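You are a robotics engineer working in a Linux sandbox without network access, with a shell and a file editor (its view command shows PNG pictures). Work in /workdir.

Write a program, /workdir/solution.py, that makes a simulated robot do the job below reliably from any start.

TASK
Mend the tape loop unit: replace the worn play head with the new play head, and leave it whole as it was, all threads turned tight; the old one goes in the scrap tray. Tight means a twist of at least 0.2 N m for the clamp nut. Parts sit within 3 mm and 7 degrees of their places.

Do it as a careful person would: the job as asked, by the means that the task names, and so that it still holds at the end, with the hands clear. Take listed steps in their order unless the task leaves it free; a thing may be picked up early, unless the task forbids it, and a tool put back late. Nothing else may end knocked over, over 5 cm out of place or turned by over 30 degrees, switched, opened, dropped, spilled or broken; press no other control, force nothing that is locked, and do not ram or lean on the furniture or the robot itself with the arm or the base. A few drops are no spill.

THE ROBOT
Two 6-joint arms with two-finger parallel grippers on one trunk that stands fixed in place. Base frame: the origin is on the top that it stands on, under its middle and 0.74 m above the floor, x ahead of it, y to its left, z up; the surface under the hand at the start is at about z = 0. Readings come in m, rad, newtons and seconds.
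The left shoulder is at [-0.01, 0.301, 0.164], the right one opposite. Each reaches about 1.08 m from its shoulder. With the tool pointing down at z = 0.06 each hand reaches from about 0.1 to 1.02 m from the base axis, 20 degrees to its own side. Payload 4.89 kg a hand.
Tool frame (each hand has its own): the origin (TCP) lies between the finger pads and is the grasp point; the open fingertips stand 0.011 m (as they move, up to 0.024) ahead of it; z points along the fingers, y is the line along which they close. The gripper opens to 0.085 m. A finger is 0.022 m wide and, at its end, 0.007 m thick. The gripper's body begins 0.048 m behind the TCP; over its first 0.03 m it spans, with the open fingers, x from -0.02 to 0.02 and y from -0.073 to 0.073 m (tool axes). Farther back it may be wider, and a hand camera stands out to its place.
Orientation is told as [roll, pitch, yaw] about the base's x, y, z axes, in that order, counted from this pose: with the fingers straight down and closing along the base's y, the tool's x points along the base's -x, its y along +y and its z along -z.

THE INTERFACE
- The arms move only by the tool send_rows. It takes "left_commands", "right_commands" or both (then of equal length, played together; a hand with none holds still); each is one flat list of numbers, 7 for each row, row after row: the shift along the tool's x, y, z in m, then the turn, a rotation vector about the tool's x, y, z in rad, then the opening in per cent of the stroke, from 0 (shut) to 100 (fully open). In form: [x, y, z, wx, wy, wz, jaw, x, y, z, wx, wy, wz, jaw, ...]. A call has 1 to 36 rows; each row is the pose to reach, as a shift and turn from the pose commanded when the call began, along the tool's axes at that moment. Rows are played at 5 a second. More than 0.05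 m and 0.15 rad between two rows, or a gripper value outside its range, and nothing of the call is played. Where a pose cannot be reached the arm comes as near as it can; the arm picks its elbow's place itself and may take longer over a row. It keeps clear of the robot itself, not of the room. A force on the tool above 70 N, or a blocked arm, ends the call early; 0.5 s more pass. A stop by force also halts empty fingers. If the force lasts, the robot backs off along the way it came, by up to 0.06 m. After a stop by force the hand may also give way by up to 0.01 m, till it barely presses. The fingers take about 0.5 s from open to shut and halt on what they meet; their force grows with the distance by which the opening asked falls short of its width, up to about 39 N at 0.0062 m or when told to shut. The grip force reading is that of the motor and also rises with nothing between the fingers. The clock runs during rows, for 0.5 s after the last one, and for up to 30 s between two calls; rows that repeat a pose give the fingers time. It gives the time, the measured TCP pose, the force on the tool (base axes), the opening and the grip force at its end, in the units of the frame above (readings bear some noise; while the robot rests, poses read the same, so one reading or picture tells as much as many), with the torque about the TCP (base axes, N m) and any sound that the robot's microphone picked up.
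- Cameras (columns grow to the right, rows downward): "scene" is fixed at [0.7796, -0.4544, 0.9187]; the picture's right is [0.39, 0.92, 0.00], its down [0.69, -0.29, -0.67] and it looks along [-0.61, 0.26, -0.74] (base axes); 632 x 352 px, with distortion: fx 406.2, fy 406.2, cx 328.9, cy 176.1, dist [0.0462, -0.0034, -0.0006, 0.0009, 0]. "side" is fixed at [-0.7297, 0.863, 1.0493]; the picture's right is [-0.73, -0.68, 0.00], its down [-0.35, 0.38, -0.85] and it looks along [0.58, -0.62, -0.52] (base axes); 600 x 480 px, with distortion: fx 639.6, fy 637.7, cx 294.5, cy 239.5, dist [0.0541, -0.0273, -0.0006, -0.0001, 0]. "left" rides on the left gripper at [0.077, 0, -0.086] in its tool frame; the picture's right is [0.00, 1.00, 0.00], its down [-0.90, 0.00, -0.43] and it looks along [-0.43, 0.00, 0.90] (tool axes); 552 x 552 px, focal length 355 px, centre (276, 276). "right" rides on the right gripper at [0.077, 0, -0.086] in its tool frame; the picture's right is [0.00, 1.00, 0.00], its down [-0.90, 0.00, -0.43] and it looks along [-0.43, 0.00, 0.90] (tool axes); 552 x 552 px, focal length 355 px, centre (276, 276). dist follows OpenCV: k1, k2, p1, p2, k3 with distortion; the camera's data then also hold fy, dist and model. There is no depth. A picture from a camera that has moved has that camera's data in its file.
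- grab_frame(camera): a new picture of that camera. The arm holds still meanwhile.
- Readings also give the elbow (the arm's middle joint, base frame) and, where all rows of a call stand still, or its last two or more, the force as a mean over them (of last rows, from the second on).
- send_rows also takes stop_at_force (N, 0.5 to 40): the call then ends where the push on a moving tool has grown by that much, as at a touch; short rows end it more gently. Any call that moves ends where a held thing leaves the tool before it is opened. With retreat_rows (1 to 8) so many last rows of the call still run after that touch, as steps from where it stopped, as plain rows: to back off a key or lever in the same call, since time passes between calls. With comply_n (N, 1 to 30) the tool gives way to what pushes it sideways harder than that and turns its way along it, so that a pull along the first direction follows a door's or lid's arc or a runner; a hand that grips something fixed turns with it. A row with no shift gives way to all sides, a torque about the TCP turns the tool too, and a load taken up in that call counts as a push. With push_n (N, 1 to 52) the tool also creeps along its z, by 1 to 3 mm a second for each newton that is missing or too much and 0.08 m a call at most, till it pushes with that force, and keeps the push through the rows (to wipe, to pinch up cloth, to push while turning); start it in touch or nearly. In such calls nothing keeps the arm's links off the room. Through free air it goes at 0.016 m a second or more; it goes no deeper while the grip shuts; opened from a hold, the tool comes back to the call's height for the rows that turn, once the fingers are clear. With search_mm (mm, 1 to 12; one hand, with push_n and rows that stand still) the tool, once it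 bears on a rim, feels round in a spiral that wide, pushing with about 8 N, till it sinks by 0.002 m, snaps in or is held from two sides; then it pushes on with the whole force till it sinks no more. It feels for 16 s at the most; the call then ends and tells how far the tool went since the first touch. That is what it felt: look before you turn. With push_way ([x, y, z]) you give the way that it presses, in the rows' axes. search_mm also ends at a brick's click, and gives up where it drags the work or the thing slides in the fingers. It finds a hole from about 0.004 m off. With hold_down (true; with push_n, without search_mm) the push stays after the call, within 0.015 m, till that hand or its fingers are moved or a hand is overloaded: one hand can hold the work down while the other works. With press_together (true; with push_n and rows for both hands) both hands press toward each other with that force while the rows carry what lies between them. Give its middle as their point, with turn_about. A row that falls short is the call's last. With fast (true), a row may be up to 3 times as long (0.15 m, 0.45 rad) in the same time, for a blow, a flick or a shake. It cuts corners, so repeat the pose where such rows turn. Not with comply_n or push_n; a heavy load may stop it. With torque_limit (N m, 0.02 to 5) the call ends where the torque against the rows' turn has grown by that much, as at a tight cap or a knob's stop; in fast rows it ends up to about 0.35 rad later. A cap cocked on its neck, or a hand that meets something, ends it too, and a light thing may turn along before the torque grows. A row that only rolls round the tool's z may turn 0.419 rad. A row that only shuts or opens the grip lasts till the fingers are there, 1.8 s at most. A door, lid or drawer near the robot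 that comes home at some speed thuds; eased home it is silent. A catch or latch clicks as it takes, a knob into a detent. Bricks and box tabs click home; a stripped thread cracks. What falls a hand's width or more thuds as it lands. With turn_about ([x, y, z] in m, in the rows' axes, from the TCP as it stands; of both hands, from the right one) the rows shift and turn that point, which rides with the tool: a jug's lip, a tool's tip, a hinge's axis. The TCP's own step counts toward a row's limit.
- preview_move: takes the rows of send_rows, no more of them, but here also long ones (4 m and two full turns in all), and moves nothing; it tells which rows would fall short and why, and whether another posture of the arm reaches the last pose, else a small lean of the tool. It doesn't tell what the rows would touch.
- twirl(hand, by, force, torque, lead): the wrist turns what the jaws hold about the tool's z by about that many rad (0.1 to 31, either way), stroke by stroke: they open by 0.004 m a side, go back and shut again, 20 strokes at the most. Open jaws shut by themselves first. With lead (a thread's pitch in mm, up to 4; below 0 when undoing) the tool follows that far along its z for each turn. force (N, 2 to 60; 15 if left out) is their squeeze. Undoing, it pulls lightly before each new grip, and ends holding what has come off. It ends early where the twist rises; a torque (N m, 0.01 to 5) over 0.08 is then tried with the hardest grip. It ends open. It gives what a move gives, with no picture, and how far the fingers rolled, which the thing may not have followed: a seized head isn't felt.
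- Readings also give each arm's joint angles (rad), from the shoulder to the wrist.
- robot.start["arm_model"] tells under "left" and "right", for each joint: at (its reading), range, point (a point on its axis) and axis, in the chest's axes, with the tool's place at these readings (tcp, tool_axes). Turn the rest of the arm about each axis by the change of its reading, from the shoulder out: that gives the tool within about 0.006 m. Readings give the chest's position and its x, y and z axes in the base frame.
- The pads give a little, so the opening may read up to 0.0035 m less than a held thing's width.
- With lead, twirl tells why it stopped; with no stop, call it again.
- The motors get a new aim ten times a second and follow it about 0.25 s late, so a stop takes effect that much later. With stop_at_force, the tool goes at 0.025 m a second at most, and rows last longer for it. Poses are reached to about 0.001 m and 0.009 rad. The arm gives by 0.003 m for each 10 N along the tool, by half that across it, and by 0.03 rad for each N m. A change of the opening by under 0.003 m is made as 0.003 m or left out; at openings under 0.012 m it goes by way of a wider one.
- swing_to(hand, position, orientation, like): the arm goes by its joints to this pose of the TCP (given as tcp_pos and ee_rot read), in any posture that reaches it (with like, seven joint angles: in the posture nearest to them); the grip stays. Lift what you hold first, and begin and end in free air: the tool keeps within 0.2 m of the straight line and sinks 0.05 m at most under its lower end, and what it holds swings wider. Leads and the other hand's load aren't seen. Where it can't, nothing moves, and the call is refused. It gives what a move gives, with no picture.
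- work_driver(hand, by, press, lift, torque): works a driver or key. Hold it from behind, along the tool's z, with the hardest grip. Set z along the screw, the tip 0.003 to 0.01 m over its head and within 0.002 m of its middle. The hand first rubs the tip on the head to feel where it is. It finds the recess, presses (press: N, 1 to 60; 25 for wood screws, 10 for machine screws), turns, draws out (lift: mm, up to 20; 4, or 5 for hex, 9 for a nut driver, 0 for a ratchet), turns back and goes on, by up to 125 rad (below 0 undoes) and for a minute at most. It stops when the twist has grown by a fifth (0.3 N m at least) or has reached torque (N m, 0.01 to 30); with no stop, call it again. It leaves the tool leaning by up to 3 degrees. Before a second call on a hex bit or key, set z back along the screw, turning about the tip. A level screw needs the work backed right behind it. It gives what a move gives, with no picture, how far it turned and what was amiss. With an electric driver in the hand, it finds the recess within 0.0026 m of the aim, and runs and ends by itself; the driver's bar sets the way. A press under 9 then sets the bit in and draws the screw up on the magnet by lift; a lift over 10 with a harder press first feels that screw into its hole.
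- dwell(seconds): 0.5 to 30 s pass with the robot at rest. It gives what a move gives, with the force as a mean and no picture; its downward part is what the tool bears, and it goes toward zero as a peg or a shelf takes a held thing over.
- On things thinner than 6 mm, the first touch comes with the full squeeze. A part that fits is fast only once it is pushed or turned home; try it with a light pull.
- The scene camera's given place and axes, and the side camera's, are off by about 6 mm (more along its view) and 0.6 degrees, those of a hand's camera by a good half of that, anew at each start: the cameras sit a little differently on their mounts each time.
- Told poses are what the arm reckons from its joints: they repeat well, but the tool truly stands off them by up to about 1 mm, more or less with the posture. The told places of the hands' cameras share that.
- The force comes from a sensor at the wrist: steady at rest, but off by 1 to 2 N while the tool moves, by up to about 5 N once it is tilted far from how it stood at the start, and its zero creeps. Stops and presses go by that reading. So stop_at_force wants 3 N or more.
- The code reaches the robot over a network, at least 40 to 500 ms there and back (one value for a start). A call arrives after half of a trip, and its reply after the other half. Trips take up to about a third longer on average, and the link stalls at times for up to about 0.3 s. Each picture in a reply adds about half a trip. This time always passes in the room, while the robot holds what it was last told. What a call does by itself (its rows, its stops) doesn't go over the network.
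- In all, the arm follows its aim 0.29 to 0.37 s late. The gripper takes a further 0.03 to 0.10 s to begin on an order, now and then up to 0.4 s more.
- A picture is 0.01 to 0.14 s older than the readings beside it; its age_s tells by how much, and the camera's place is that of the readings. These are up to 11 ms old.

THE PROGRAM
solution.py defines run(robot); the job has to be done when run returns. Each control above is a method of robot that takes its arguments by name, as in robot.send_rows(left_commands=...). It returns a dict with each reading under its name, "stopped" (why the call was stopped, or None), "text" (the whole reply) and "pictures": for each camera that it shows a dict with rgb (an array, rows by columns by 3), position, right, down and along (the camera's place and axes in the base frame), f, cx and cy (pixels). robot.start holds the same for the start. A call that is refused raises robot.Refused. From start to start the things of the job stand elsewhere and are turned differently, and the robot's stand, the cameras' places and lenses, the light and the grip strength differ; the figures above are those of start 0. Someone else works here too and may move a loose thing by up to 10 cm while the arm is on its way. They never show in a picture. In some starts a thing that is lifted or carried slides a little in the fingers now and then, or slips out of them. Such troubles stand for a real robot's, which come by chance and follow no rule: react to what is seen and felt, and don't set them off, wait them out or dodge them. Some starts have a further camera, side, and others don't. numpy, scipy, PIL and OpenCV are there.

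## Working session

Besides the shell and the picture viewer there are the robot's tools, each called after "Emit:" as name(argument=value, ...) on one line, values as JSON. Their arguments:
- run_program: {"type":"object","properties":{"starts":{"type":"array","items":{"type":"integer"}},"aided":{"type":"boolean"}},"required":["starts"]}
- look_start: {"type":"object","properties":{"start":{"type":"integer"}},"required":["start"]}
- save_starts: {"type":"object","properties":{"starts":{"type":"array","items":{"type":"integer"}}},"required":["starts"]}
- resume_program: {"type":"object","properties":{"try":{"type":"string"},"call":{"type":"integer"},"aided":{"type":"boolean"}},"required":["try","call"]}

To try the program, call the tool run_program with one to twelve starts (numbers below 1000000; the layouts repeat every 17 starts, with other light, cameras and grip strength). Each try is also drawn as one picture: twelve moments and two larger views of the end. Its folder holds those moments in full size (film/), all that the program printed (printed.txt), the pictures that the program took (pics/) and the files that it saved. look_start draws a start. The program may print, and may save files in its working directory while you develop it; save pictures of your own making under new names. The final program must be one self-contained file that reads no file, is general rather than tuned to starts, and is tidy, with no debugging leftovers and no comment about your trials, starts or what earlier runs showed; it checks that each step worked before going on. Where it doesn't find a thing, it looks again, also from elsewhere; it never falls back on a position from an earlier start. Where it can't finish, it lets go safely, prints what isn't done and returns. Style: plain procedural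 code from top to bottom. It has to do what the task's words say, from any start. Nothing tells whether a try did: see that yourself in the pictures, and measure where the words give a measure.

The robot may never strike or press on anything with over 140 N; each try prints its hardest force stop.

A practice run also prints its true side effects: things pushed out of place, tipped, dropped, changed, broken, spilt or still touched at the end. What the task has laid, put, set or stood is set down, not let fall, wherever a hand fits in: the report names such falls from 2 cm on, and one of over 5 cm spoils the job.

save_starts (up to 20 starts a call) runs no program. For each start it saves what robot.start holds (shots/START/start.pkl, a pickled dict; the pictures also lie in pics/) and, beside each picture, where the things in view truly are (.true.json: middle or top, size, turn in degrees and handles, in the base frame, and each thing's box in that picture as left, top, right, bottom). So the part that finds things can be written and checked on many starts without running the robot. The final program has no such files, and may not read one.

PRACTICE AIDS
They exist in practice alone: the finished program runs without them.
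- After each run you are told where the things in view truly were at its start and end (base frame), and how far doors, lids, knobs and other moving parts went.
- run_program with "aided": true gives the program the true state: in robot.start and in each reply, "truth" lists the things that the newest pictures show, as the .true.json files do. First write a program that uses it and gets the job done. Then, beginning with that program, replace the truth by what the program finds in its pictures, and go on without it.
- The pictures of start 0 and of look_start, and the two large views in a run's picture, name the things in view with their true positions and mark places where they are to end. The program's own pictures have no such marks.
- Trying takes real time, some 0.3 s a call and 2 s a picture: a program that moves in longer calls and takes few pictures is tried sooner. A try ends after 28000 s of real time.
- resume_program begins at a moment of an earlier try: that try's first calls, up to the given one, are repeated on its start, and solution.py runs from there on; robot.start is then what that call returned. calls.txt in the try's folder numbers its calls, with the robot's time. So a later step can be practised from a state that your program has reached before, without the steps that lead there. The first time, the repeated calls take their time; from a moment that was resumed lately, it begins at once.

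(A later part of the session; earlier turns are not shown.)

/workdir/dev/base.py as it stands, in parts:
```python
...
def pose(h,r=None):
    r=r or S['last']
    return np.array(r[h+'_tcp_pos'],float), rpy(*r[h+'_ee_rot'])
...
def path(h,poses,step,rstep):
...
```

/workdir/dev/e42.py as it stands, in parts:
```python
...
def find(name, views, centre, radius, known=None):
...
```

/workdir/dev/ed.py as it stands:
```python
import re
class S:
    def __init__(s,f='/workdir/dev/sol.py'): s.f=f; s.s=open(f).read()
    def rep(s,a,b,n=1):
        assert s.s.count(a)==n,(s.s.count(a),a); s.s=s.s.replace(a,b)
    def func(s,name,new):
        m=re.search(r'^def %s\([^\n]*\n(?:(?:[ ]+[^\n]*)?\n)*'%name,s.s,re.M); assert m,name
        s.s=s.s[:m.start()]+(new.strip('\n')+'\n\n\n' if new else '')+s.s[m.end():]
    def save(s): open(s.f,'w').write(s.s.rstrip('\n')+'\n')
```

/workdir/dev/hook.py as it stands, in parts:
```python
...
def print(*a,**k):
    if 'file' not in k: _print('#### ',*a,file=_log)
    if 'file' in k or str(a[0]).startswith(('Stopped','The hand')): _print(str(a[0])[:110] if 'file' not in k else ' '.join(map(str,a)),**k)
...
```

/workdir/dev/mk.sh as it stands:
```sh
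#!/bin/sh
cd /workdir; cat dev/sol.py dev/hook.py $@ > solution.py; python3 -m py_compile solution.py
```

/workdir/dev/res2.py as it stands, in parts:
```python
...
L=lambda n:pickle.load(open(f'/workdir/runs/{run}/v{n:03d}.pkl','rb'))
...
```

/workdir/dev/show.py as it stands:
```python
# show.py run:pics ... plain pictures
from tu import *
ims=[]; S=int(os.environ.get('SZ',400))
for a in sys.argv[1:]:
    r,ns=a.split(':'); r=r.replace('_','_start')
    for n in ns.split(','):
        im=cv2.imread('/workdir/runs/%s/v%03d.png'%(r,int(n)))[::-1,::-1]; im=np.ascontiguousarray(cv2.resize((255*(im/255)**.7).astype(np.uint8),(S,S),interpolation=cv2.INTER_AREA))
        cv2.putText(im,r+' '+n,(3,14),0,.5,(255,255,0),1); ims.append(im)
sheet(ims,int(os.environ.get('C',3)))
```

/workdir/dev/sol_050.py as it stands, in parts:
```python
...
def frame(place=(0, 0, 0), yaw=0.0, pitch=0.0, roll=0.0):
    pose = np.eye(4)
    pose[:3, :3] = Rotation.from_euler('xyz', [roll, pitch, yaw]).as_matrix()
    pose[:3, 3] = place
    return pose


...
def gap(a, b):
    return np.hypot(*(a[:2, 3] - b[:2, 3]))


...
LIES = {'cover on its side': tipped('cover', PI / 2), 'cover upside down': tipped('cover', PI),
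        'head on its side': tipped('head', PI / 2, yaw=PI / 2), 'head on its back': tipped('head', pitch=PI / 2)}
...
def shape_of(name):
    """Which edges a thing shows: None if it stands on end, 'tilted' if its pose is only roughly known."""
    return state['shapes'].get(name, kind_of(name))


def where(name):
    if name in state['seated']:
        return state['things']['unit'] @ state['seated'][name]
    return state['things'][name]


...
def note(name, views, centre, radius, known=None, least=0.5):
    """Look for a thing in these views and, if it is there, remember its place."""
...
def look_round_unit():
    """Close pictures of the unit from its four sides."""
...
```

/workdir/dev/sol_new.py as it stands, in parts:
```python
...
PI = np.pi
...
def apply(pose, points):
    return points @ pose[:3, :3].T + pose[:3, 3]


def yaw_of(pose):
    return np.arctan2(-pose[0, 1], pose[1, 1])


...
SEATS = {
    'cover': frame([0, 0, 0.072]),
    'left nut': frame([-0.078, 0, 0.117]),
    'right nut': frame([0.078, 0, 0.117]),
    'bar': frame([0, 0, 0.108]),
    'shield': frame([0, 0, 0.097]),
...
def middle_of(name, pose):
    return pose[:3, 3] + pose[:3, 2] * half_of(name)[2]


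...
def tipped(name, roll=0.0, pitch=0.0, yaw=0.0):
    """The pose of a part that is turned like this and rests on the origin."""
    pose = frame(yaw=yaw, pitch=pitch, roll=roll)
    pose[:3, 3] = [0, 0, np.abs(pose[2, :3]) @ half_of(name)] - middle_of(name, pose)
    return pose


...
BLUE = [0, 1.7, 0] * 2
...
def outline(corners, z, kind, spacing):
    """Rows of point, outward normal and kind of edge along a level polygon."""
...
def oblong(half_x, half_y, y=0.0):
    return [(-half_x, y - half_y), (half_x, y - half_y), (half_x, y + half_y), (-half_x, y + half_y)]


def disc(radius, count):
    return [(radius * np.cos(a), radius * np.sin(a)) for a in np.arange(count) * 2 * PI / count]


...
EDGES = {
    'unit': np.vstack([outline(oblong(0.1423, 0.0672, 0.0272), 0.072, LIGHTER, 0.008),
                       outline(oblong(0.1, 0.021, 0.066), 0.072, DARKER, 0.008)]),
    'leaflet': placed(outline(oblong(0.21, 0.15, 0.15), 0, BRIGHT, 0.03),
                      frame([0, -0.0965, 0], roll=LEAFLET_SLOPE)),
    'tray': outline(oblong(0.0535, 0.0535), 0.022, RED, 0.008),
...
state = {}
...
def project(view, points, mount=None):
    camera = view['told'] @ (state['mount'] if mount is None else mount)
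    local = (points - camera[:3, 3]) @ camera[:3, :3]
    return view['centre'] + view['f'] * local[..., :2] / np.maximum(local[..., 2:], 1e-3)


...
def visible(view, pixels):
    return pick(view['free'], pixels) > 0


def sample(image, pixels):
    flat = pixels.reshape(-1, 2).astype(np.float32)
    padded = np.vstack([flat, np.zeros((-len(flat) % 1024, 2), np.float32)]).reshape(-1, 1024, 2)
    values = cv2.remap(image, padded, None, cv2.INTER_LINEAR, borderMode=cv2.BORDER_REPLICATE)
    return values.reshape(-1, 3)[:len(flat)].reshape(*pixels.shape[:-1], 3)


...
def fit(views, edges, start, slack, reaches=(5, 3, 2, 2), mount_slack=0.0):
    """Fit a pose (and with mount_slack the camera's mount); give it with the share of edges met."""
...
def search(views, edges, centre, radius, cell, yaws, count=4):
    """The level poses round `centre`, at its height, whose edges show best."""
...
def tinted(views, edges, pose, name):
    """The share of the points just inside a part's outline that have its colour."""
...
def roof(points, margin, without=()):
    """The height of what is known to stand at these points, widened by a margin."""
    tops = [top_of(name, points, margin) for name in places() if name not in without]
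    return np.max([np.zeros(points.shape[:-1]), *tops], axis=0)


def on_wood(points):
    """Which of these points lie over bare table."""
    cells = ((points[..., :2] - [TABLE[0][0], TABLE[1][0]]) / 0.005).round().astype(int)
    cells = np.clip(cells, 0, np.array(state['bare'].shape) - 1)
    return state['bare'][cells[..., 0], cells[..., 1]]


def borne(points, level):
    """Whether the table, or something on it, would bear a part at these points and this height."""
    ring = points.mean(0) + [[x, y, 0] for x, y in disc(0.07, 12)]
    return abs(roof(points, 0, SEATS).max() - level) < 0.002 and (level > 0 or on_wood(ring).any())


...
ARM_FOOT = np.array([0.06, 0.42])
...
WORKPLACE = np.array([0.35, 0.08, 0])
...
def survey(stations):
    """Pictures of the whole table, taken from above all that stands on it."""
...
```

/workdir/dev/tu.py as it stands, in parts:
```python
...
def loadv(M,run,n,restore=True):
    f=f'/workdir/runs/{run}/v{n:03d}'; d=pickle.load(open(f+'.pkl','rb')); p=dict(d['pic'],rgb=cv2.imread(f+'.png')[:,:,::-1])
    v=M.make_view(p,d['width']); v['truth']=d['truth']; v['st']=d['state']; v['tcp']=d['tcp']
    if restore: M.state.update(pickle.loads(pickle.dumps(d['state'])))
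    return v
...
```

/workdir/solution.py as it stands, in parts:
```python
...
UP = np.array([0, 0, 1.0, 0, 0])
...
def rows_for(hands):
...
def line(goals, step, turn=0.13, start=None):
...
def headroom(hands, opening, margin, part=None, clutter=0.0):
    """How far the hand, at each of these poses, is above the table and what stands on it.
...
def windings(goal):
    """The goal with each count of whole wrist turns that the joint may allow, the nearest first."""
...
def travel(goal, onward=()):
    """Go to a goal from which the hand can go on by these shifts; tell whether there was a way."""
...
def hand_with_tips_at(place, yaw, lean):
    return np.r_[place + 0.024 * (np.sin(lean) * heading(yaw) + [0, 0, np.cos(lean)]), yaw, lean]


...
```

```bash
cd /workdir/dev && SZ=340 C=4 python3 show.py 053_256:12,22,23,24 053_254:95,96,99,100; cp ../tmp/m.png ../tmp/a.png; SHOW=1 python3 t16.py 053_254:2; cat tu.py
```

```text
053_254:2 bar | q 0.53 tilt 56 [ 82. 121.  58.] 90 | q 0.52 tilt 58 [ 80. 122.  60.] 90
import sys,pickle,time,glob,os; sys.path.insert(0,'/workdir/dev')
import numpy as np, cv2
np.set_printoptions(precision=2,suppress=True,linewidth=200)
def load(M,f):
    d=pickle.load(open(f,'rb')); v=M.make_view(d['pictures']['left'],d['last']['left_grip_width'] if 'last' in d else 0.085); v['truth']={t['name']:t for t in d.get('truth',[])}; v['last']=d.get('last'); v['name']=f
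    return v
def crop(M,v,edges,T,half,size=300,text=''):
    c=M.apply(T,edges[:,:3].mean(0)); uv=M.project(v,c); d=np.linalg.norm(c-v['told'][:3,3]); s=size/(2*half*v['f']/d)
    A=np.array([[-s,0,size/2+s*uv[0]],[0,-s,size/2+s*uv[1]]])
    im=cv2.warpAffine(v['rgb'][:,:,::-1],A,(size,size),flags=cv2.INTER_CUBIC); im=np.ascontiguousarray((255*np.clip(im/max(np.percentile(im,99.5),1),0,1)**.7).astype(np.uint8))
    t=M.trace(v,edges,T,2)
    for i,p in enumerate(M.project(v,M.apply(T,edges[:,:3]))@A[:,:2].T+A[:,2]):
        if np.abs(p).max()<1e4: cv2.circle(im,(int(p[0]),int(p[1])),1,(0,255,0) if t['weights'][i]>.3 and abs(t['offsets'][i])<1.2 else (0,0,255) if t['seen'][i] else (255,0,0),-1)
    cv2.putText(im,text,(3,14),0,.45,(255,255,0),1)
    return im
def sheet(ims,cols,out='/workdir/tmp/m.png'):
    ims=list(ims)
    while len(ims)%cols: ims.append(ims[0]*0)
    cv2.imwrite(out,np.vstack([np.hstack(ims[i:i+cols]) for i in range(0,len(ims),cols)]))
def rundir(s): return f'/workdir/runs/{"008" if s in (2,3,8,11) else "013"}_start{s}'
def loadv(M,run,n,restore=True):
    f=f'/workdir/runs/{run}/v{n:03d}'; d=pickle.load(open(f+'.pkl','rb')); p=dict(d['pic'],rgb=cv2.imread(f+'.png')[:,:,::-1])
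    v=M.make_view(p,d['width']); v['truth']=d['truth']; v['st']=d['state']; v['tcp']=d['tcp']
    if restore: M.state.update(pickle.loads(pickle.dumps(d['state'])))
    return v
def full(M,v,edges,T,size=552,text=''):
    im=np.ascontiguousarray((255*(v['rgb'][::-1,::-1,::-1]/255)**.7).astype(np.uint8)); im=cv2.resize(im,(size,size),interpolation=cv2.INTER_CUBIC); k=size/552
    t=M.trace(v,edges,T,2)
    for i,p in enumerate((551.5-M.project(v,M.apply(T,edges[:,:3])))*k):
        if np.abs(p).max()<1e4: cv2.circle(im,(int(p[0]),int(p[1])),1,(0,255,0) if t['weights'][i]>.3 and abs(t['offsets'][i])<1.2 else (0,0,255) if t['seen'][i] else (255,0,0),-1)
    cv2.putText(im,text,(3,14),0,.45,(255,255,0),1)
    return im
```

View /workdir/tmp/a.png

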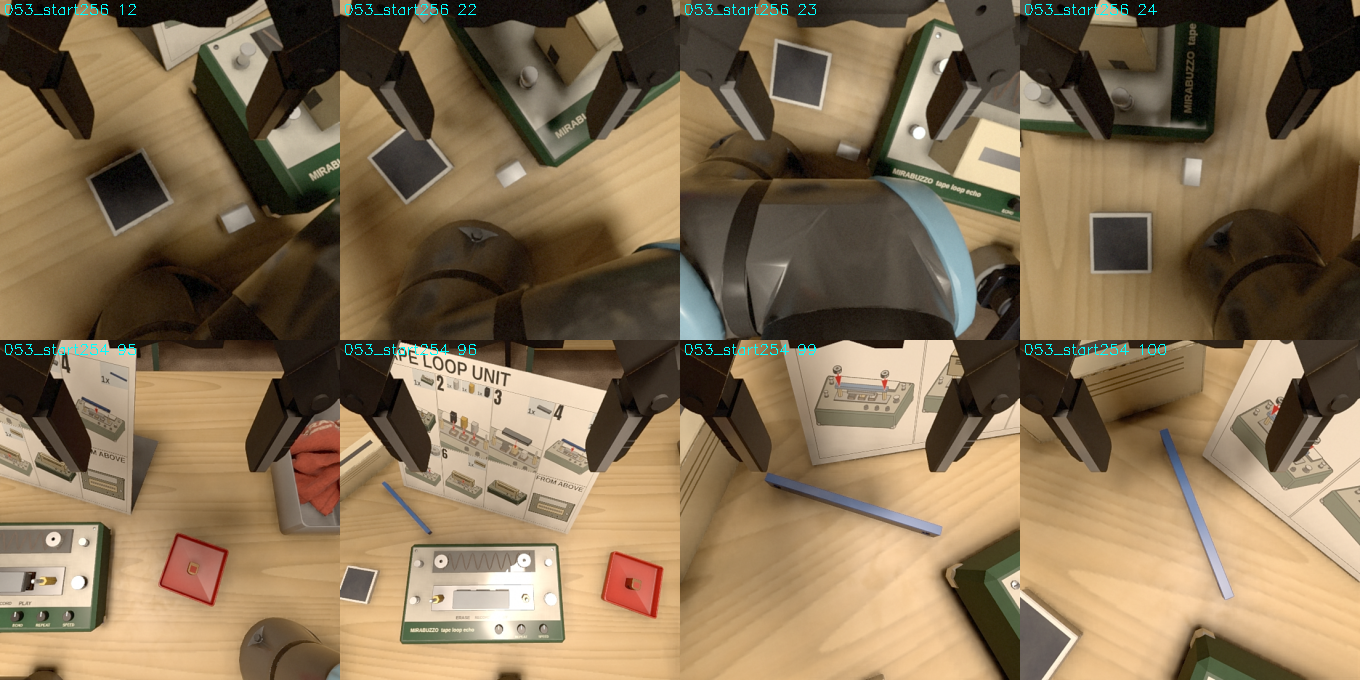

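View /workdir/tmp/m.png

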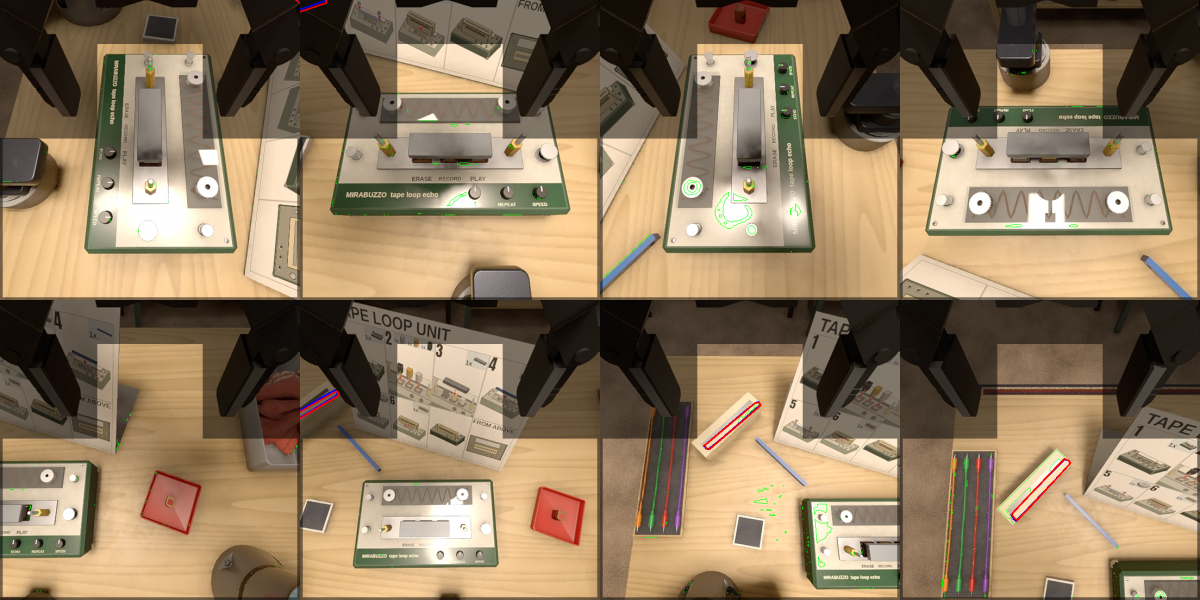

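```bash
cd /workdir/dev && cat > t40.py <<'E'
from tu import *
import sol as M
from sol import *
run='053_start256'; name='new head'
for pics,c,r in (((22,23,24),[.143,.305,.02],.019),((22,24),[.143,.305,.02],.019),((12,13),[.2165,.345,0],.13)):
    vs=[loadv(M,run,n) for n in pics]; c=np.array(c)
    print(pics,find(name,vs,c,r)[:2],'wood',state['wood'])
    for shape in ('head on its side','head on its back','head'):
        e=EDGES[shape]
        for st in search(vs,e,np.r_[c[:2],0],r,.001,np.arange(0,PI,.1))[:3]:
            p,q=fit(vs,e,st,np.array([.004,.004,.0003,.001,.001,.08]),(3,2,2))
            pts=apply(st,.6*e[:,:3]); ring=pts.mean(0)+[[x,y,0] for x,y in disc(.07,12)]
            print('  ',shape,(p[:3,3]*1000).round(),round(np.degrees(yaw_of(p))),'q %.2f'%q,'tint %.2f'%tinted(vs,e,p,name),borne(pts,0),on_wood(ring).sum(),roof(pts,0,SEATS).max())
    for v in vs:
        px=project(v,np.array([[.142,.305,.018],[.142,.298,.018],[.142,.312,.018]])); print('   tone',(sample(v['tone'],px)-state['wood']).round(2).tolist(),visible(v,px))
E
python3 t40.py; grep -n "FIND new head" ../runs/053_start256/log.txt | head -5; grep -l "OUTLINE bar.*tilt 90 \|FIND bar.*tilt 90" ../runs/0[345]*/log.txt
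```

```text
(22, 23, 24) (np.float64(0.030066702246520405), 'head on its side') wood [ 4.71 -0.7  -0.24]
   head on its side [140. 305.  -0.] 88 q 0.64 tint 0.86 False 0 0.0
   head on its side [141. 289.   0.] 91 q 0.27 tint 0.46 False 0 0.0
   head on its side [160. 289.  -0.] 136 q 0.11 tint 0.30 True 2 0.0
   head on its back [141. 306.  -0.] 88 q 0.85 tint 0.85 False 0 0.0
   head on its back [141. 289.  -0.] 90 q 0.44 tint 0.45 False 0 0.0
   head on its back [154. 287.   0.] 131 q 0.16 tint 0.37 True 1 0.0
   head [141. 307.  -0.] 87 q 0.44 tint 0.83 False 0 0.0
   head [141. 301.  -0.] 88 q 0.36 tint 0.82 False 0 0.0
   head [138. 286.  -0.] 75 q 0.23 tint 0.39 False 0 0.0
   tone [[0.5, 0.5400000214576721, 0.18000000715255737], [0.5099999904632568, 0.5400000214576721, 0.18000000715255737], [0.3400000035762787, 0.5299999713897705, 0.18000000715255737]] [ True  True  True]
   tone [[-0.1599999964237213, 0.47999998927116394, 0.1599999964237213], [-0.6700000166893005, 0.3499999940395355, 0.10000000149011612], [-0.0, 0.5, 0.1599999964237213]] [ True  True  True]
   tone [[0.5, 0.5400000214576721, 0.1899999976158142], [0.5400000214576721, 0.550000011920929, 0.18000000715255737], [0.30000001192092896, 0.5299999713897705, 0.17000000178813934]] [ True  True  True]
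(22, 24) (np.float64(0.021752993265787758), 'head') wood [ 4.71 -0.7  -0.24]
   head on its side [141. 305.  -0.] 88 q 0.65 tint 0.98 False 0 0.0
   head on its side [141. 289.   0.] 89 q 0.28 tint 0.56 False 0 0.0
   head on its back [141. 305.  -0.] 88 q 0.86 tint 0.98 False 0 0.0
   head on its back [140. 289.  -0.] 90 q 0.45 tint 0.55 False 0 0.0
   head on its back [156. 290.  -0.] 137 q 0.14 tint 0.46 True 1 0.0
   head [141. 307.  -0.] 87 q 0.63 tint 0.98 False 0 0.0
   head [141. 301.  -0.] 85 q 0.50 tint 0.98 False 0 0.0
   head [161. 285.   0.] 27 q 0.18 tint 0.08 True 1 0.0
   tone [[0.5, 0.5400000214576721, 0.18000000715255737], [0.5099999904632568, 0.5400000214576721, 0.18000000715255737], [0.3400000035762787, 0.5299999713897705, 0.18000000715255737]] [ True  True  True]
   tone [[0.5, 0.5400000214576721, 0.1899999976158142], [0.5400000214576721, 0.550000011920929, 0.18000000715255737], [0.30000001192092896, 0.5299999713897705, 0.17000000178813934]] [ True  True  True]
(12, 13) (np.float64(0.17873164078463677), 'head on its back') wood [ 4.71 -0.7  -0.24]
   head on its side [239. 379.  -0.] 94 q 0.36 tint 0.00 False 6 0.011999999987999999
   head on its side [240. 413.  -0.] 96 q 0.56 tint 0.22 False 8 0.011999999987999999
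   head on its side [270. 274.   0.] 179 q 0.47 tint 0.00 False 2 0.07199999992799999
   head on its back [238. 412.  -0.] 96 q 0.53 tint 0.23 False 8 0.011999999987999999
   head on its back [240. 375.  -0.] 93 q 0.50 tint 0.35 False 6 0.011999999987999999
   head on its back [235. 366.  -0.] 5 q 0.44 tint 0.49 False 7 0.011999999987999999
   head [232. 415.  -0.] 6 q 0.52 tint 0.33 False 7 0.011999999987999999
   head [236. 369.  -0.] 5 q 0.51 tint 0.38 False 7 0.011999999987999999
   head [215. 216.  -0.] 133 q 0.53 tint 0.97 False 0 0.07599999992399999
   tone [[0.15000000596046448, 0.5299999713897705, 0.18000000715255737], [0.05999999865889549, 0.5199999809265137, 0.18000000715255737], [0.1899999976158142, 0.5299999713897705, 0.18000000715255737]] [ True  True  True]
   tone [[-1.340000033378601, -0.25999999046325684, -0.07000000029802322], [-1.2200000286102295, -0.10000000149011612, -0.05000000074505806], [-1.3200000524520874, -0.23000000417232513, -0.07000000029802322]] [ True  True  True]
26:   FIND new head r 0.15 q 0.78 head on its side [217.3, 345.0, 9.0] -1.6 ERR [-2.2, -0.0] -8.6 tilt 90 0.5s
31:   FIND new head r 0.13 q 0.84 head on its side [216.9, 345.6, 9.0] 0.1 ERR [-2.1, 0.6] -6.9 tilt 90 0.3s
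122:   FIND new head r 0.11 q 0.60 head on its side [216.5, 345.4, 9.0] 0.1 ERR [-2.5, 0.4] -6.9 tilt 90 0.0s
134:   FIND new head r 0.13 q 0.18 head on its back [211.7, 412.5, 23.0] 5.7 ERR [84.7, 109.0] 5.7 tilt 90 0.3s
167:   FIND new head r 0.019 q 0.04 head on its back [151.2, 299.2, 11.0] -48.8 ERR [19.1, -17.1] 41.2 tilt 90 0.0s
../runs/053_start254/log.txt
```

```bash
cd /workdir && grep -h "   GAP" runs/0[2345]*/log.txt | awk '{k=$4; v[k]=v[k]" "$2} END{for(k in v) print k":"v[k]}'; grep -h "MOVED new play head" runs/0[2345]*/log.txt | grep " 180$" | head -5; grep -h "FIND new head.*tilt 180" runs/0[345]*/log.txt | head -5 | cut -c1-150; echo; for f in $(grep -l "did not close on the new head" runs/0[1-5]*/log.txt); do echo $f $(grep -h "MOVED new play head" $f | head -1 | cut -c1-100) $(grep "fit_in" $f | grep "w 1[78]\." | grep -o " t[0-9]* *\(stopped\|$\)" | head -1); done | head -30
```

```text
None: 19.5
0: 18.18 11.92 20.7 22.05 21.84 21.58 22.36 14.9 21.19 15.67 16.14 15.89 15.85 16.01 15.76 16.12 15.85 14.41 15.44 15.87 15.89 19.9 20.0 19.4 19.3 19.4 19.9 19.5 19.9 20.0 19.9 19.7 19.7 16.6 19.9 19.7 19.8 19.9 19.8 19.7 19.5 19.9 19.3
180: 19.31 14.49 20.18 20.6 11.94 13.72 14.07 13.55 14.09 14.17 17.8 17.8 17.7 17.9
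   FIND new head r 0.13 q 0.98 head [532.1, 326.0, 0.0] -89.9 ERR [0.1, -0.0] 0.1 tilt 180 0.3s
   FIND new head r 0.11 q 1.03 head [532.3, 326.2, 0.0] -89.9 ERR [0.3, 0.2] 0.1 tilt 180 0.0s
   FIND new head r 0.005 q 1.03 head [532.5, 326.5, 0.0] -90.0 ERR [0.5, 0.5] 0.0 tilt 180 0.0s
   FIND new head r 0.13 q 0.98 head [590.8, 341.1, 0.0] 178.6 ERR [0.8, -0.9] -0.4 tilt 180 0.3s
   FIND new head r 0.11 q 1.03 head [590.9, 341.0, 0.0] 178.6 ERR [0.9, -1.0] -0.4 tilt 180 0.0s

runs/015_start0/log.txt !!MOVED new play head [0.16, 0.183, 0.011] -86.0 90 -> [0.144, 0.094, 0.009] -75.0 90
runs/022_start0/log.txt
runs/024_start1/log.txt !!MOVED new play head [0.219, 0.33, 0.009] 7.0 90 -> [0.216, 0.332, 0.009] 2.0 90 t0
runs/025_start14/log.txt !!MOVED new play head [0.277, 0.223, 0.015] -157.0 0 -> [0.281, 0.222, 0.015] -164.0 0 t0
runs/027_start15/log.txt !!MOVED new play head [0.348, 0.238, 0.009] -101.0 90 -> [0.348, 0.242, 0.009] -94.0 90 t0
runs/031_start203/log.txt !!MOVED new play head [0.283, 0.32, 0.009] 80.0 90 -> [0.353, 0.388, 0.009] 87.0 90 t0
runs/046_start233/log.txt t0
runs/046_start235/log.txt t0
runs/046_start237/log.txt !!MOVED new play head [0.283, 0.32, 0.009] 80.0 90 -> [0.281, 0.316, 0.009] 92.0 90 t0
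runs/046_start239/log.txt t0
runs/053_start256/log.txt !!MOVED new play head [0.219, 0.33, 0.009] 7.0 90 -> [0.142, 0.305, 0.009] 0.0 90
```

```bash
cd /workdir/dev && cp sol.py sol_053.py && cat > e43.py <<'E'
from ed import S
s=S()
s.rep("""    ring = points.mean(0) + [[x, y, 0] for x, y in disc(0.07, 12)]
    return abs(roof(points, 0, SEATS).max() - level) < 0.002 and (level > 0 or on_wood(ring).any())
""","""    ring = points.mean(0) + [[x, y, 0] for x, y in disc(0.07, 12)]
    # The arm hides the table round its own foot from the survey.
    table = on_wood(ring).any() or 0.08 < np.linalg.norm(points.mean(0)[:2] - ARM_FOOT) < 0.22
    return abs(roof(points, 0, SEATS).max() - level) < 0.002 and (level > 0 or table)
""")
s.rep("""    'shield': outline(""","""    'bar on its edge': outline(oblong(0.089, 0.0045), 0.018, BLUE[:3] + [4.0, 0, 0], 0.005),
    'shield': outline(""")
s.rep("""LIES = {'cover on its side': tipped('cover', PI / 2), 'cover upside down': tipped('cover', PI),
""","""LIES = {'cover on its side': tipped('cover', PI / 2), 'cover upside down': tipped('cover', PI),
        'bar on its edge': tipped('bar', PI / 2),
""")
s.save()
E
python3 e43.py; cat > t41.py <<'E'
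from tu import *
import sol as M, re
from sol import *
def cases(run):
    out=[]; cur=[]
    for l in open(f'/workdir/runs/{run}/log.txt'):
        m=re.search(r'look<look<(look_at|survey) PIC (\d+)',l)
        if m: cur.append(int(m[2]))
        elif 'PIC' in l or 'STEP' in l: cur=[]
        elif l.startswith('   FIND'):
            m=re.match(r'   FIND bar r (\S+) q (\S+)',l)
            if m and cur: out.append((cur,float(m[1]),float(m[2])))
            cur=[]
    return out
runs=['053_start254']+[os.path.basename(os.path.dirname(f)) for f in sorted(glob.glob('/workdir/runs/04[0368]_start*/log.txt'))]
t0=time.time()
for run in runs:
    for pics,r,q0 in cases(run):
        if time.time()-t0>200: break
        vs=[loadv(M,run,n) for n in pics]; tr=[x for v in vs for x in v['truth'] if x['name']=='clamp bar']
        if not tr: continue
        t=tr[-1]; c=np.array(t['centre']) if r<.3 else WORKPLACE
        q,shape,p=find('bar',vs,c,r)
        print(run,pics[0],len(pics),'r',r,'old %.2f'%q0,'new %.2f'%q,shape,((middle_of('bar',p)-t['centre'])*1000).round(),'tilt',t['tilt'],'z',t['centre'][2],flush=True)
E
python3 t41.py; python3 t40.py | grep "^("
```

```text
053_start254 99 2 r 0.02 old 0.13 new 0.98 bar on its edge [-1.  0.  0.] tilt 90 z 0.009
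053_start254 101 3 r 0.046 old 0.01 new 0.99 bar on its edge [-2. -0.  0.] tilt 90 z 0.009
053_start254 104 2 r 0.2 old 0.07 new 0.99 bar on its edge [-1. -0.  0.] tilt 90 z 0.009
053_start254 106 4 r 0.5 old 0.20 new 0.99 bar on its edge [-2. -0.  0.] tilt 90 z 0.009
053_start254 110 4 r 0.5 old 0.14 new 0.99 bar on its edge [-1.  0.  0.] tilt 90 z 0.009
053_start254 122 2 r 0.2 old 0.27 new 0.99 bar on its edge [-2.  0.  0.] tilt 90 z 0.009
053_start254 124 4 r 0.5 old 0.19 new 0.99 bar on its edge [-2. -0.  0.] tilt 90 z 0.009
053_start254 128 4 r 0.5 old 0.12 new 0.99 bar on its edge [-1.  0.  0.] tilt 90 z 0.009
040_start213 50 2 r 0.2 old 0.99 new 0.99 bar [ 0.  0. -1.] tilt 0 z 0.005
043_start225 69 3 r 0.046 old 0.97 new 0.97 bar [-1. -2. -1.] tilt 0 z 0.005
043_start229 118 3 r 0.046 old 1.00 new 0.99 bar [-1.  1. -1.] tilt 0 z 0.005
043_start232 108 3 r 0.046 old 0.16 new 0.16 bar [ 11.  -8. -44.] tilt 30 z 0.048
043_start232 111 2 r 0.13 old 0.99 new 0.99 bar [ 0.  0. -0.] tilt 0 z 0.005
046_start235 137 3 r 0.046 old 0.99 new 0.99 bar [ 0. -1. -0.] tilt 0 z 0.005
046_start236 35 3 r 0.046 old 0.00 new 0.41 bar on its edge [ 3.  2. -1.] tilt 177 z 0.082
046_start236 46 3 r 0.046 old 0.00 new 0.00 bar [-216. -219.  -76.] tilt 176 z 0.08
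046_start239 166 3 r 0.046 old 0.99 new 0.98 bar [-2. -1. -1.] tilt 0 z 0.005
046_start240 171 3 r 0.046 old 0.97 new 0.98 bar [ 0. -1. -1.] tilt 0 z 0.005
048_start241 126 3 r 0.046 old 0.59 new 0.59 bar [ 0. -1.  4.] tilt 5 z 0.013
048_start242 114 3 r 0.046 old 0.67 new 0.69 bar [ 1.  0. -3.] tilt 166 z 0.079
048_start242 125 3 r 0.046 old 0.88 new 0.88 bar [ 0. -0. -1.] tilt 180 z 0.077
048_start243 147 3 r 0.046 old 0.99 new 0.99 bar [ 1. -1. -1.] tilt 0 z 0.005
048_start246 219 2 r 0.02 old 0.99 new 0.99 bar [-1. -1. -1.] tilt 0 z 0.005
048_start248 140 3 r 0.046 old 1.00 new 1.00 bar [-1. -0. -1.] tilt 0 z 0.005
048_start249 57 3 r 0.046 old 0.99 new 0.99 bar [ 1. -0. -1.] tilt 0 z 0.005
048_start250 145 3 r 0.046 old 0.97 new 0.97 bar [-0. -1. -0.] tilt 180 z 0.005
(22, 23, 24) (np.float64(0.7199526963985919), 'head on its back') wood [ 4.71 -0.7  -0.24]
(22, 24) (np.float64(0.8452108370799285), 'head on its back') wood [ 4.71 -0.7  -0.24]
(12, 13) (np.float64(0.17873164078463677), 'head on its back') wood [ 4.71 -0.7  -0.24]
```

```bash
cd /workdir/dev && cat > e44.py <<'E'
from ed import S
s=S()
s.func('level_frame','''def level_frame(pose, shape):
    """The frame of a shape's edges for a part at this pose, on whichever of its two sides it lies."""
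    return pose @ frame(yaw=PI * (pose[2, 1] < -0.9)) @ np.linalg.inv(LIES.get(shape, frame()))
''')
s.rep("""            if name == 'cover':
                # Its two sides look alike, but it rolls over far sooner than it turns end for end.
""","""            if name in ('cover', 'bar', 'shield'):
                # Its two ends look alike, but a long part rolls over far sooner than it turns end for end.
""")
s.rep("""    found = False
    if name == 'unit':
        found = note(name, look_round_unit(), last, 0.13)
""","""    found = False
    if 'head on' in str(shape_of(name)):
        state['stood'] = before[:3, 3] - before[:3, 2]
    if name == 'unit':
        found = note(name, look_round_unit(), last, 0.13)
""")
s.rep("""    if name == 'unit' and gap(where(name), before) > 0.03:
""","""    if name == 'new head' and where(name)[2, 2] < 0.9 and gap(where(name), before) > 0.02:
        state['strayed'].add(name)
    if name == 'unit' and gap(where(name), before) > 0.03:
""")
s.save()
E
python3 e44.py; diff sol_050.py sol.py; python3 res2.py 053_256 0 "retry(approach,'new head')"
```

```text
208a209
>     'bar on its edge': outline(oblong(0.089, 0.0045), 0.018, BLUE[:3] + [4.0, 0, 0], 0.005),
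216a218
>         'bar on its edge': tipped('bar', PI / 2),
521c523,530
<     return abs(roof(points, 0, SEATS).max() - level) < 0.002 and (level > 0 or on_wood(ring).any())
---
>     # The arm hides the table round its own foot from the survey.
>     table = on_wood(ring).any() or 0.08 < np.linalg.norm(points.mean(0)[:2] - ARM_FOOT) < 0.22
>     return abs(roof(points, 0, SEATS).max() - level) < 0.002 and (level > 0 or table)
> 
> 
> def level_frame(pose, shape):
>     """The frame of a shape's edges for a part at this pose, on whichever of its two sides it lies."""
>     return pose @ frame(yaw=PI * (pose[2, 1] < -0.9)) @ np.linalg.inv(LIES.get(shape, frame()))
538c547
<         known = known @ np.linalg.inv(LIES.get(shapes[0], frame()))
---
>         known = level_frame(known, shapes[0])
572c581
<                 before = yaw_of(state['things'][name] @ np.linalg.inv(LIES.get(shape, frame())))
---
>                 before = yaw_of(level_frame(state['things'][name], shape))
574c583,587
<             found.append((quality, shape, frame([*pose[:2, 3], start[2, 3]], yaw) @ LIES.get(shape, frame())))
---
>             pose = frame([*pose[:2, 3], start[2, 3]], yaw) @ LIES.get(shape, frame())
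>             if name in ('cover', 'bar', 'shield'):
>                 # Its two ends look alike, but a long part rolls over far sooner than it turns end for end.
>                 pose = pose @ frame(yaw=PI * (pose[:3, 0] @ where(name)[:3, 0] < 0))
>             found.append((quality, shape, pose))
684c697,698
<     if reading('grip_width') < 0.005 or (loose and reading('grasp_force') < 3):
---
>     narrowest = 0.044 if name == 'cover' and shape_of(name) != 'tilted' else 0.005
>     if reading('grip_width') < narrowest or (loose and reading('grasp_force') < 3):
984a999,1000
>     if 'head on' in str(shape_of(name)):
>         state['stood'] = before[:3, 3] - before[:3, 2]
995a1012,1013
>     if name == 'new head' and where(name)[2, 2] < 0.9 and gap(where(name), before) > 0.02:
>         state['strayed'].add(name)
1483c1501
< def retry(step, *arguments, tries=6):
---
> def retry(step, *arguments, tries=8):
resume 053_start256 call 135 new head
```

Emit:
resume_program(try="053_start256", call=135, aided=true)

```text
start 256: the program ran to its end; ended at 327 s after 376 calls; force stops 0; side effects: none; picture: runs/054_start256/film.png
truly, at the start (base frame, m): tape loop unit middle [0.216, 0.124, 0.066], turned -90.0 degrees; new play head middle [0.219, 0.33, 0.009], turned 7.0 degrees; head cover middle [0.204, 0.124, 0.105], turned -90.0 degrees; echo scrap top [0.205, -0.172, 0.004], turned -63.0 degrees; echo leaflet middle [0.469, 0.101, 0.133], turned -80.0 degrees; purple mini plug middle [0.549, 0.607, 0.014], turned -90.0 degrees; red mini plug middle [0.549, 0.639, 0.014], turned -90.0 degrees; purple mini lead middle [0.395, 0.607, 0.011]; green mini plug middle [0.549, 0.671, 0.014], turned -90.0 degrees; red mini lead middle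 [0.395, 0.639, 0.011]
truly, at the end (base frame, m): tape loop unit middle [0.216, 0.124, 0.066], turned -90.0 degrees; new play head middle [0.142, 0.305, 0.009], turned 0.0 degrees; head cover middle [0.204, 0.124, 0.105], turned -90.0 degrees; echo scrap top [0.205, -0.172, 0.004], turned -63.0 degrees; spare head pad middle [0.216, 0.392, 0.006], turned -86.0 degrees; echo leaflet middle [0.469, 0.101, 0.133], turned -80.0 degrees; purple mini plug middle [0.242, 0.607, 0.014], turned 90.0 degrees; red mini plug middle [0.242, 0.639, 0.014], turned 90.0 degrees; green mini plug middle [0.242, 0.671, 0.014], turned 90.0 degrees; purple mini lead middle [0.395, 0.607, 0.011]
Stopped
```

```bash
cd /workdir && cp dev/sol_050.py solution.py; grep -v "travel<look_at\|travel<compare\|PIC" runs/054_start256/log.txt | awk '/preview:/{n++; last=$0; next} {if(n) print "   ["n" previews] " last; n=0; print}' | cut -c1-210; tail -3 runs/054_start256/log.txt | cut -c1-200; grep "preview:" runs/054_start256/log.txt | tail -14 | cut -c1-120
```

```text
136 t115 _run_code<_run_module_as_main 0 {'seconds': 0.5} [199.9, 74.4, 226.9] [0.1, 1.58] F [0.5, 0.8, 0.2] T 0.0 w 85.3  
==== STEP approach new head t 115.4
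   FIND new head r 0.13 q 0.22 head on its back [241.6, 415.4, 23.0] -175.6 ERR [84.7, 109.3] 4.4 tilt 90 0.5s
   OUTLINE new head r 0.2 q 1.79 [144.0, 306.0, 21.0] tilt 51 ERR [2.0, 1.0, 12.0] tilt 90 3.2s
   [9 previews] 181 preview:  row 17, 18 (row 17: the arm would meet the robot's body; short by 0.028 
   FIND new head r 0.019 q 0.73 head on its back [141.6, 320.7, 11.0] -92.4 ERR [-1.0, 0.8] -2.4 tilt 90 0.1s
   [327 previews] 511 preview:  row 15, 16, 17, 18, 19, 20, 21 (row 15: the arm would meet the robot's b
####  Stopped the hand cannot get at the new head
==== END t 186.3 mount [0.7, 3.1, 1.3, -2.1, -5.9, 2.4]
511 preview:  row 15, 16, 17, 18, 19, 20, 21 (row 15: the arm would meet the robot's b
####  Stopped the hand cannot get at the new head
==== END t 186.3 mount [0.7, 3.1, 1.3, -2.1, -5.9, 2.4]
498 preview:  row 12, 13, 14, 15, 16 (row 12: the arm would meet the robot's body; sho
499 preview:  row 13, 14, 15, 16 (row 13: the arm would meet the robot's body; short b
500 preview:  row 15, 16, 17, 18, 19, 20 (row 15: the arm would meet the robot's body;
501 preview:  row 16, 17, 18, 19, 20 (row 16: the arm would meet the robot's body; sho
502 preview:  row 16, 17, 18, 19, 20 (row 16: the arm would meet the robot's body; sho
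503 preview:  row 12, 13, 14, 15, 16 (row 12: the arm would meet the robot's body; sho
504 preview:  row 13, 14, 15, 16 (row 13: the arm would meet the robot's body; short b
505 preview:  row 13, 14, 15, 16 (row 13: the arm would meet the robot's body; short b
506 preview:  row 15, 16, 17, 18, 19, 20 (row 15: the arm would meet the robot's body;
507 preview:  row 16, 17, 18, 19, 20 (row 16: the arm would meet the robot's body; sho
508 preview:  row 16, 17, 18, 19, 20 (row 16: the arm would meet the robot's body; sho
509 preview:  row 15, 16, 17, 18, 19, 20 (row 15: the arm would meet the robot's body;
510 preview:  row 16, 17, 18, 19, 20 (row 16: the arm would meet the robot's body; sho
511 preview:  row 15, 16, 17, 18, 19, 20, 21 (row 15: the arm would meet the robot's b
```

```bash
cd /workdir/dev && python3 res2.py 053_256 0 "feas()" && cat >> ../solution.py <<'E'

def feas():
    travel(np.array([.3,.3,.2,-.5,.3])); state['opening']=0.0
    for place in ([.142,.305,.016],[.15,.38,.016]):
        state['things']['new head']=frame([place[0],place[1]+.015,0],-PI/2)@frame([.015,0,0])@LIES['head on its side']
        L('PLACE',place,middle_of('new head',where('new head')))
        for lean in (-.87,-.62,-.35,0,.35,.6,.87,1.05):
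            row=[]
            for yaw in np.arange(-6,6)*PI/6:
                g=hand_with_tips_at(np.array(place)+[0,0,.011*abs(np.sin(lean))],yaw,lean)
                h=headroom([g],0,.004,'new head')[0]; w=windings(g); r='-'
                if w and h>-.03:
                    a=state['robot'].r.preview_move(**rows_for(line([w[0]+.1*UP,w[0]],.05,.2)[-36:]))['text']
                    b=state['robot'].r.preview_move(**rows_for([w[0]+.15*UP,w[0]+.1*UP,w[0]+.05*UP,w[0]+.025*UP,w[0]]))['text']
                    import re
                    m=re.search(r'row ([\d, ]+)\(',b)
                    r='OK' if 'every row' in b else 'x'+(m[1].replace(', ','').strip() if m else '?')
                row.append('%4.0f %-6s'%(1000*h,r))
            L('%5.2f'%lean,' '.join(row))
    L(b)
E
python3 -m py_compile ../solution.py
```

```text
resume 053_start256 call 135 new head
```

Emit:
resume_program(try="053_start256", call=135, aided=true)

```text
start 256: the program ran to its end; ended at 158 s after 109 calls; force stops 0; side effects: none; picture: runs/055_start256/film.png
truly, at the start (base frame, m): tape loop unit middle [0.216, 0.124, 0.066], turned -90.0 degrees; new play head middle [0.219, 0.33, 0.009], turned 7.0 degrees; head cover middle [0.204, 0.124, 0.105], turned -90.0 degrees; echo scrap top [0.205, -0.172, 0.004], turned -63.0 degrees; echo leaflet middle [0.469, 0.101, 0.133], turned -80.0 degrees; purple mini plug middle [0.549, 0.607, 0.014], turned -90.0 degrees; red mini plug middle [0.549, 0.639, 0.014], turned -90.0 degrees; purple mini lead middle [0.395, 0.607, 0.011]; green mini plug middle [0.549, 0.671, 0.014], turned -90.0 degrees; red mini lead middle [0.395, 0.639, 0.011]
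truly, at the end (base frame, m): tape loop unit middle [0.216, 0.124, 0.066], turned -90.0 degrees; new play head middle [0.142, 0.305, 0.009], turned 0.0 degrees; head cover middle [0.204, 0.124, 0.105], turned -90.0 degrees; echo scrap top [0.205, -0.172, 0.004], turned -63.0 degrees; spare head pad middle [0.216, 0.392, 0.006], turned -86.0 degrees; echo leaflet middle [0.469, 0.101, 0.133], turned -80.0 degrees; purple mini plug middle [0.242, 0.607, 0.014], turned 90.0 degrees; purple mini lead middle [0.395, 0.607, 0.011]; red mini plug middle [0.242, 0.639, 0.014], turned 90.0 degrees; red mini lead middle [0.395, 0.639, 0.011]; left lead board middle [0.395, 0.655, 0.004], turned -90.0 degrees; green mini plug middle [0.242, 0.671, 0.014], turned 90.0 degrees; green mini lead middle [0.395, 0.671, 0.011]; purple mini plug middle [0.549, 0.607, 0.014], turned -90.0 degrees; orange mini plug middle [0.242, 0.703, 0.014], turned 90.0 degrees
```

```bash
cd /workdir && cp dev/sol_050.py solution.py; cut -c1-330 runs/055_start256/log.txt
```

```text
136 t115 _run_code<_run_module_as_main 0 {'seconds': 0.5} [200.0, 74.4, 226.7] [0.1, 1.58] F [0.5, 0.8, 0.2] T 0.0 w 85.3  
138 t121 travel<feas<_run_code 20  [300.1, 300.0, 199.6] [0.3, -0.5] F [0.4, -0.5, -0.3] T 0.0 w 85.3  
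PLACE [0.142, 0.305, 0.016] [0.142 0.305 0.009]
-0.87  -42 -        -5 -        -5 -         7 -         7 -         7 -         7 -       -32 -       -32 -       -77 -      -130 -       -91 -     
-0.62  -29 x12345   16 -        16 -        16 -        16 -        16 -       -14 -       -24 x12345  -30 -       -55 -       -98 -       -85 -     
-0.35  -19 x12345   13 x12345   16 -        16 -        16 -        16 -       -15 -       -19 -       -31 -       -21 x2345   -65 -       -61 -     
 0.00  -15 -       -15 -       -15 -        16 -        16 -       -15 -       -15 -       -15 -       -15 -        16 -       -29 -       -15 -     
 0.35  -15 -       -19 -       -31 -       -21 x2345   -25 x2345   -19 x12345  -19 x12345   13 x12345   16 -        16 -        16 -        16 -     
 0.60  -13 -       -24 x12345  -24 x45     -53 -       -53 -       -53 -       -28 x12345   16 x12345   16 -        16 -        16 -        16 -     
 0.87   16 -       -32 -       -32 -       -77 -       -79 -       -77 -       -42 -        16 x12345   16 x12345   16 -        16 -        16 -     
 1.05   16 x12345  -38 -       -44 -       -95 -      -101 -       -95 -       -71 -        16 x12345   16 x12345   16 -        16 -        16 -     
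PLACE [0.15, 0.38, 0.016] [0.15  0.38  0.009]
-0.87  -18 x12345    7 x12345    7 x12345    7 x12345    7 -         7 -         7 -         7 -       -12 x12345 -107 -       -91 -       -42 -     
-0.62   16 x12345   16 x12345   16 x12345   16 -        16 -        16 -        16 -        16 -        16 x12345  -69 -       -59 -        16 x12345
-0.35   16 x12345   16 -        16 -        16 -        16 -        16 -        16 -        16 -        16 -        -0 -        -0 x12345   16 x12345
 0.00   16 -        16 -        16 -        16 -        16 -        16 -        16 -        16 -        16 -        16 -        16 -        16 -     
 0.35   16 -        16 -        16 -        16 -        16 x12345   16 x12345   16 x12345   16 -        16 -        16 -        16 -        16 -     
 0.60   16 -        16 -        16 x12345   16 x12345   16 x12345   16 x12345   16 x12345   16 x12345   16 x12345   16 -        16 -        16 -     
 0.87   16 -        16 -       -12 x12345  -35 -       -35 -         1 OK      -18 x12345   16 x12345   16 x12345   16 x12345   16 -        16 -     
 1.05   16 -        16 x12345  -30 -       -64 -       -73 -       -15 OK      -81 -        16 x12345   16 x12345   16 x12345   16 -        16 -     
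left hand would fall short: row 1, 2, 3, 4, 5 (row 1: the arm would meet the robot's body; short by 0.093 m and 1.1 rad; no clear posture reaches the last pose from here)
==== END t 120.9 mount [0.7, 3.1, 1.3, -2.1, -5.9, 2.4]
```

```bash
cd /workdir && python3 -m py_compile dev/sol.py && awk 'length>120' dev/sol.py | wc -l && wc -l dev/sol.py dev/sol_050.py && diff dev/sol_050.py dev/sol.py; (python3 -m pyflakes dev/sol.py 2>&1 | head)
```

```text
0
  1731 dev/sol.py
  1713 dev/sol_050.py
  3444 total
208a209
>     'bar on its edge': outline(oblong(0.089, 0.0045), 0.018, BLUE[:3] + [4.0, 0, 0], 0.005),
216a218
>         'bar on its edge': tipped('bar', PI / 2),
521c523,530
<     return abs(roof(points, 0, SEATS).max() - level) < 0.002 and (level > 0 or on_wood(ring).any())
---
>     # The arm hides the table round its own foot from the survey.
>     table = on_wood(ring).any() or 0.08 < np.linalg.norm(points.mean(0)[:2] - ARM_FOOT) < 0.22
>     return abs(roof(points, 0, SEATS).max() - level) < 0.002 and (level > 0 or table)
> 
> 
> def level_frame(pose, shape):
>     """The frame of a shape's edges for a part at this pose, on whichever of its two sides it lies."""
>     return pose @ frame(yaw=PI * (pose[2, 1] < -0.9)) @ np.linalg.inv(LIES.get(shape, frame()))
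538c547
<         known = known @ np.linalg.inv(LIES.get(shapes[0], frame()))
---
>         known = level_frame(known, shapes[0])
572c581
<                 before = yaw_of(state['things'][name] @ np.linalg.inv(LIES.get(shape, frame())))
---
>                 before = yaw_of(level_frame(state['things'][name], shape))
574c583,587
<             found.append((quality, shape, frame([*pose[:2, 3], start[2, 3]], yaw) @ LIES.get(shape, frame())))
---
>             pose = frame([*pose[:2, 3], start[2, 3]], yaw) @ LIES.get(shape, frame())
>             if name in ('cover', 'bar', 'shield'):
>                 # Its two ends look alike, but a long part rolls over far sooner than it turns end for end.
>                 pose = pose @ frame(yaw=PI * (pose[:3, 0] @ where(name)[:3, 0] < 0))
>             found.append((quality, shape, pose))
684c697,698
<     if reading('grip_width') < 0.005 or (loose and reading('grasp_force') < 3):
---
>     narrowest = 0.044 if name == 'cover' and shape_of(name) != 'tilted' else 0.005
>     if reading('grip_width') < narrowest or (loose and reading('grasp_force') < 3):
984a999,1000
>     if 'head on' in str(shape_of(name)):
>         state['stood'] = before[:3, 3] - before[:3, 2]
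995a1012,1013
>     if name == 'new head' and where(name)[2, 2] < 0.9 and gap(where(name), before) > 0.02:
>         state['strayed'].add(name)
1483c1501
< def retry(step, *arguments, tries=6):
---
> def retry(step, *arguments, tries=8):
python3.13: No module named pyflakes
```

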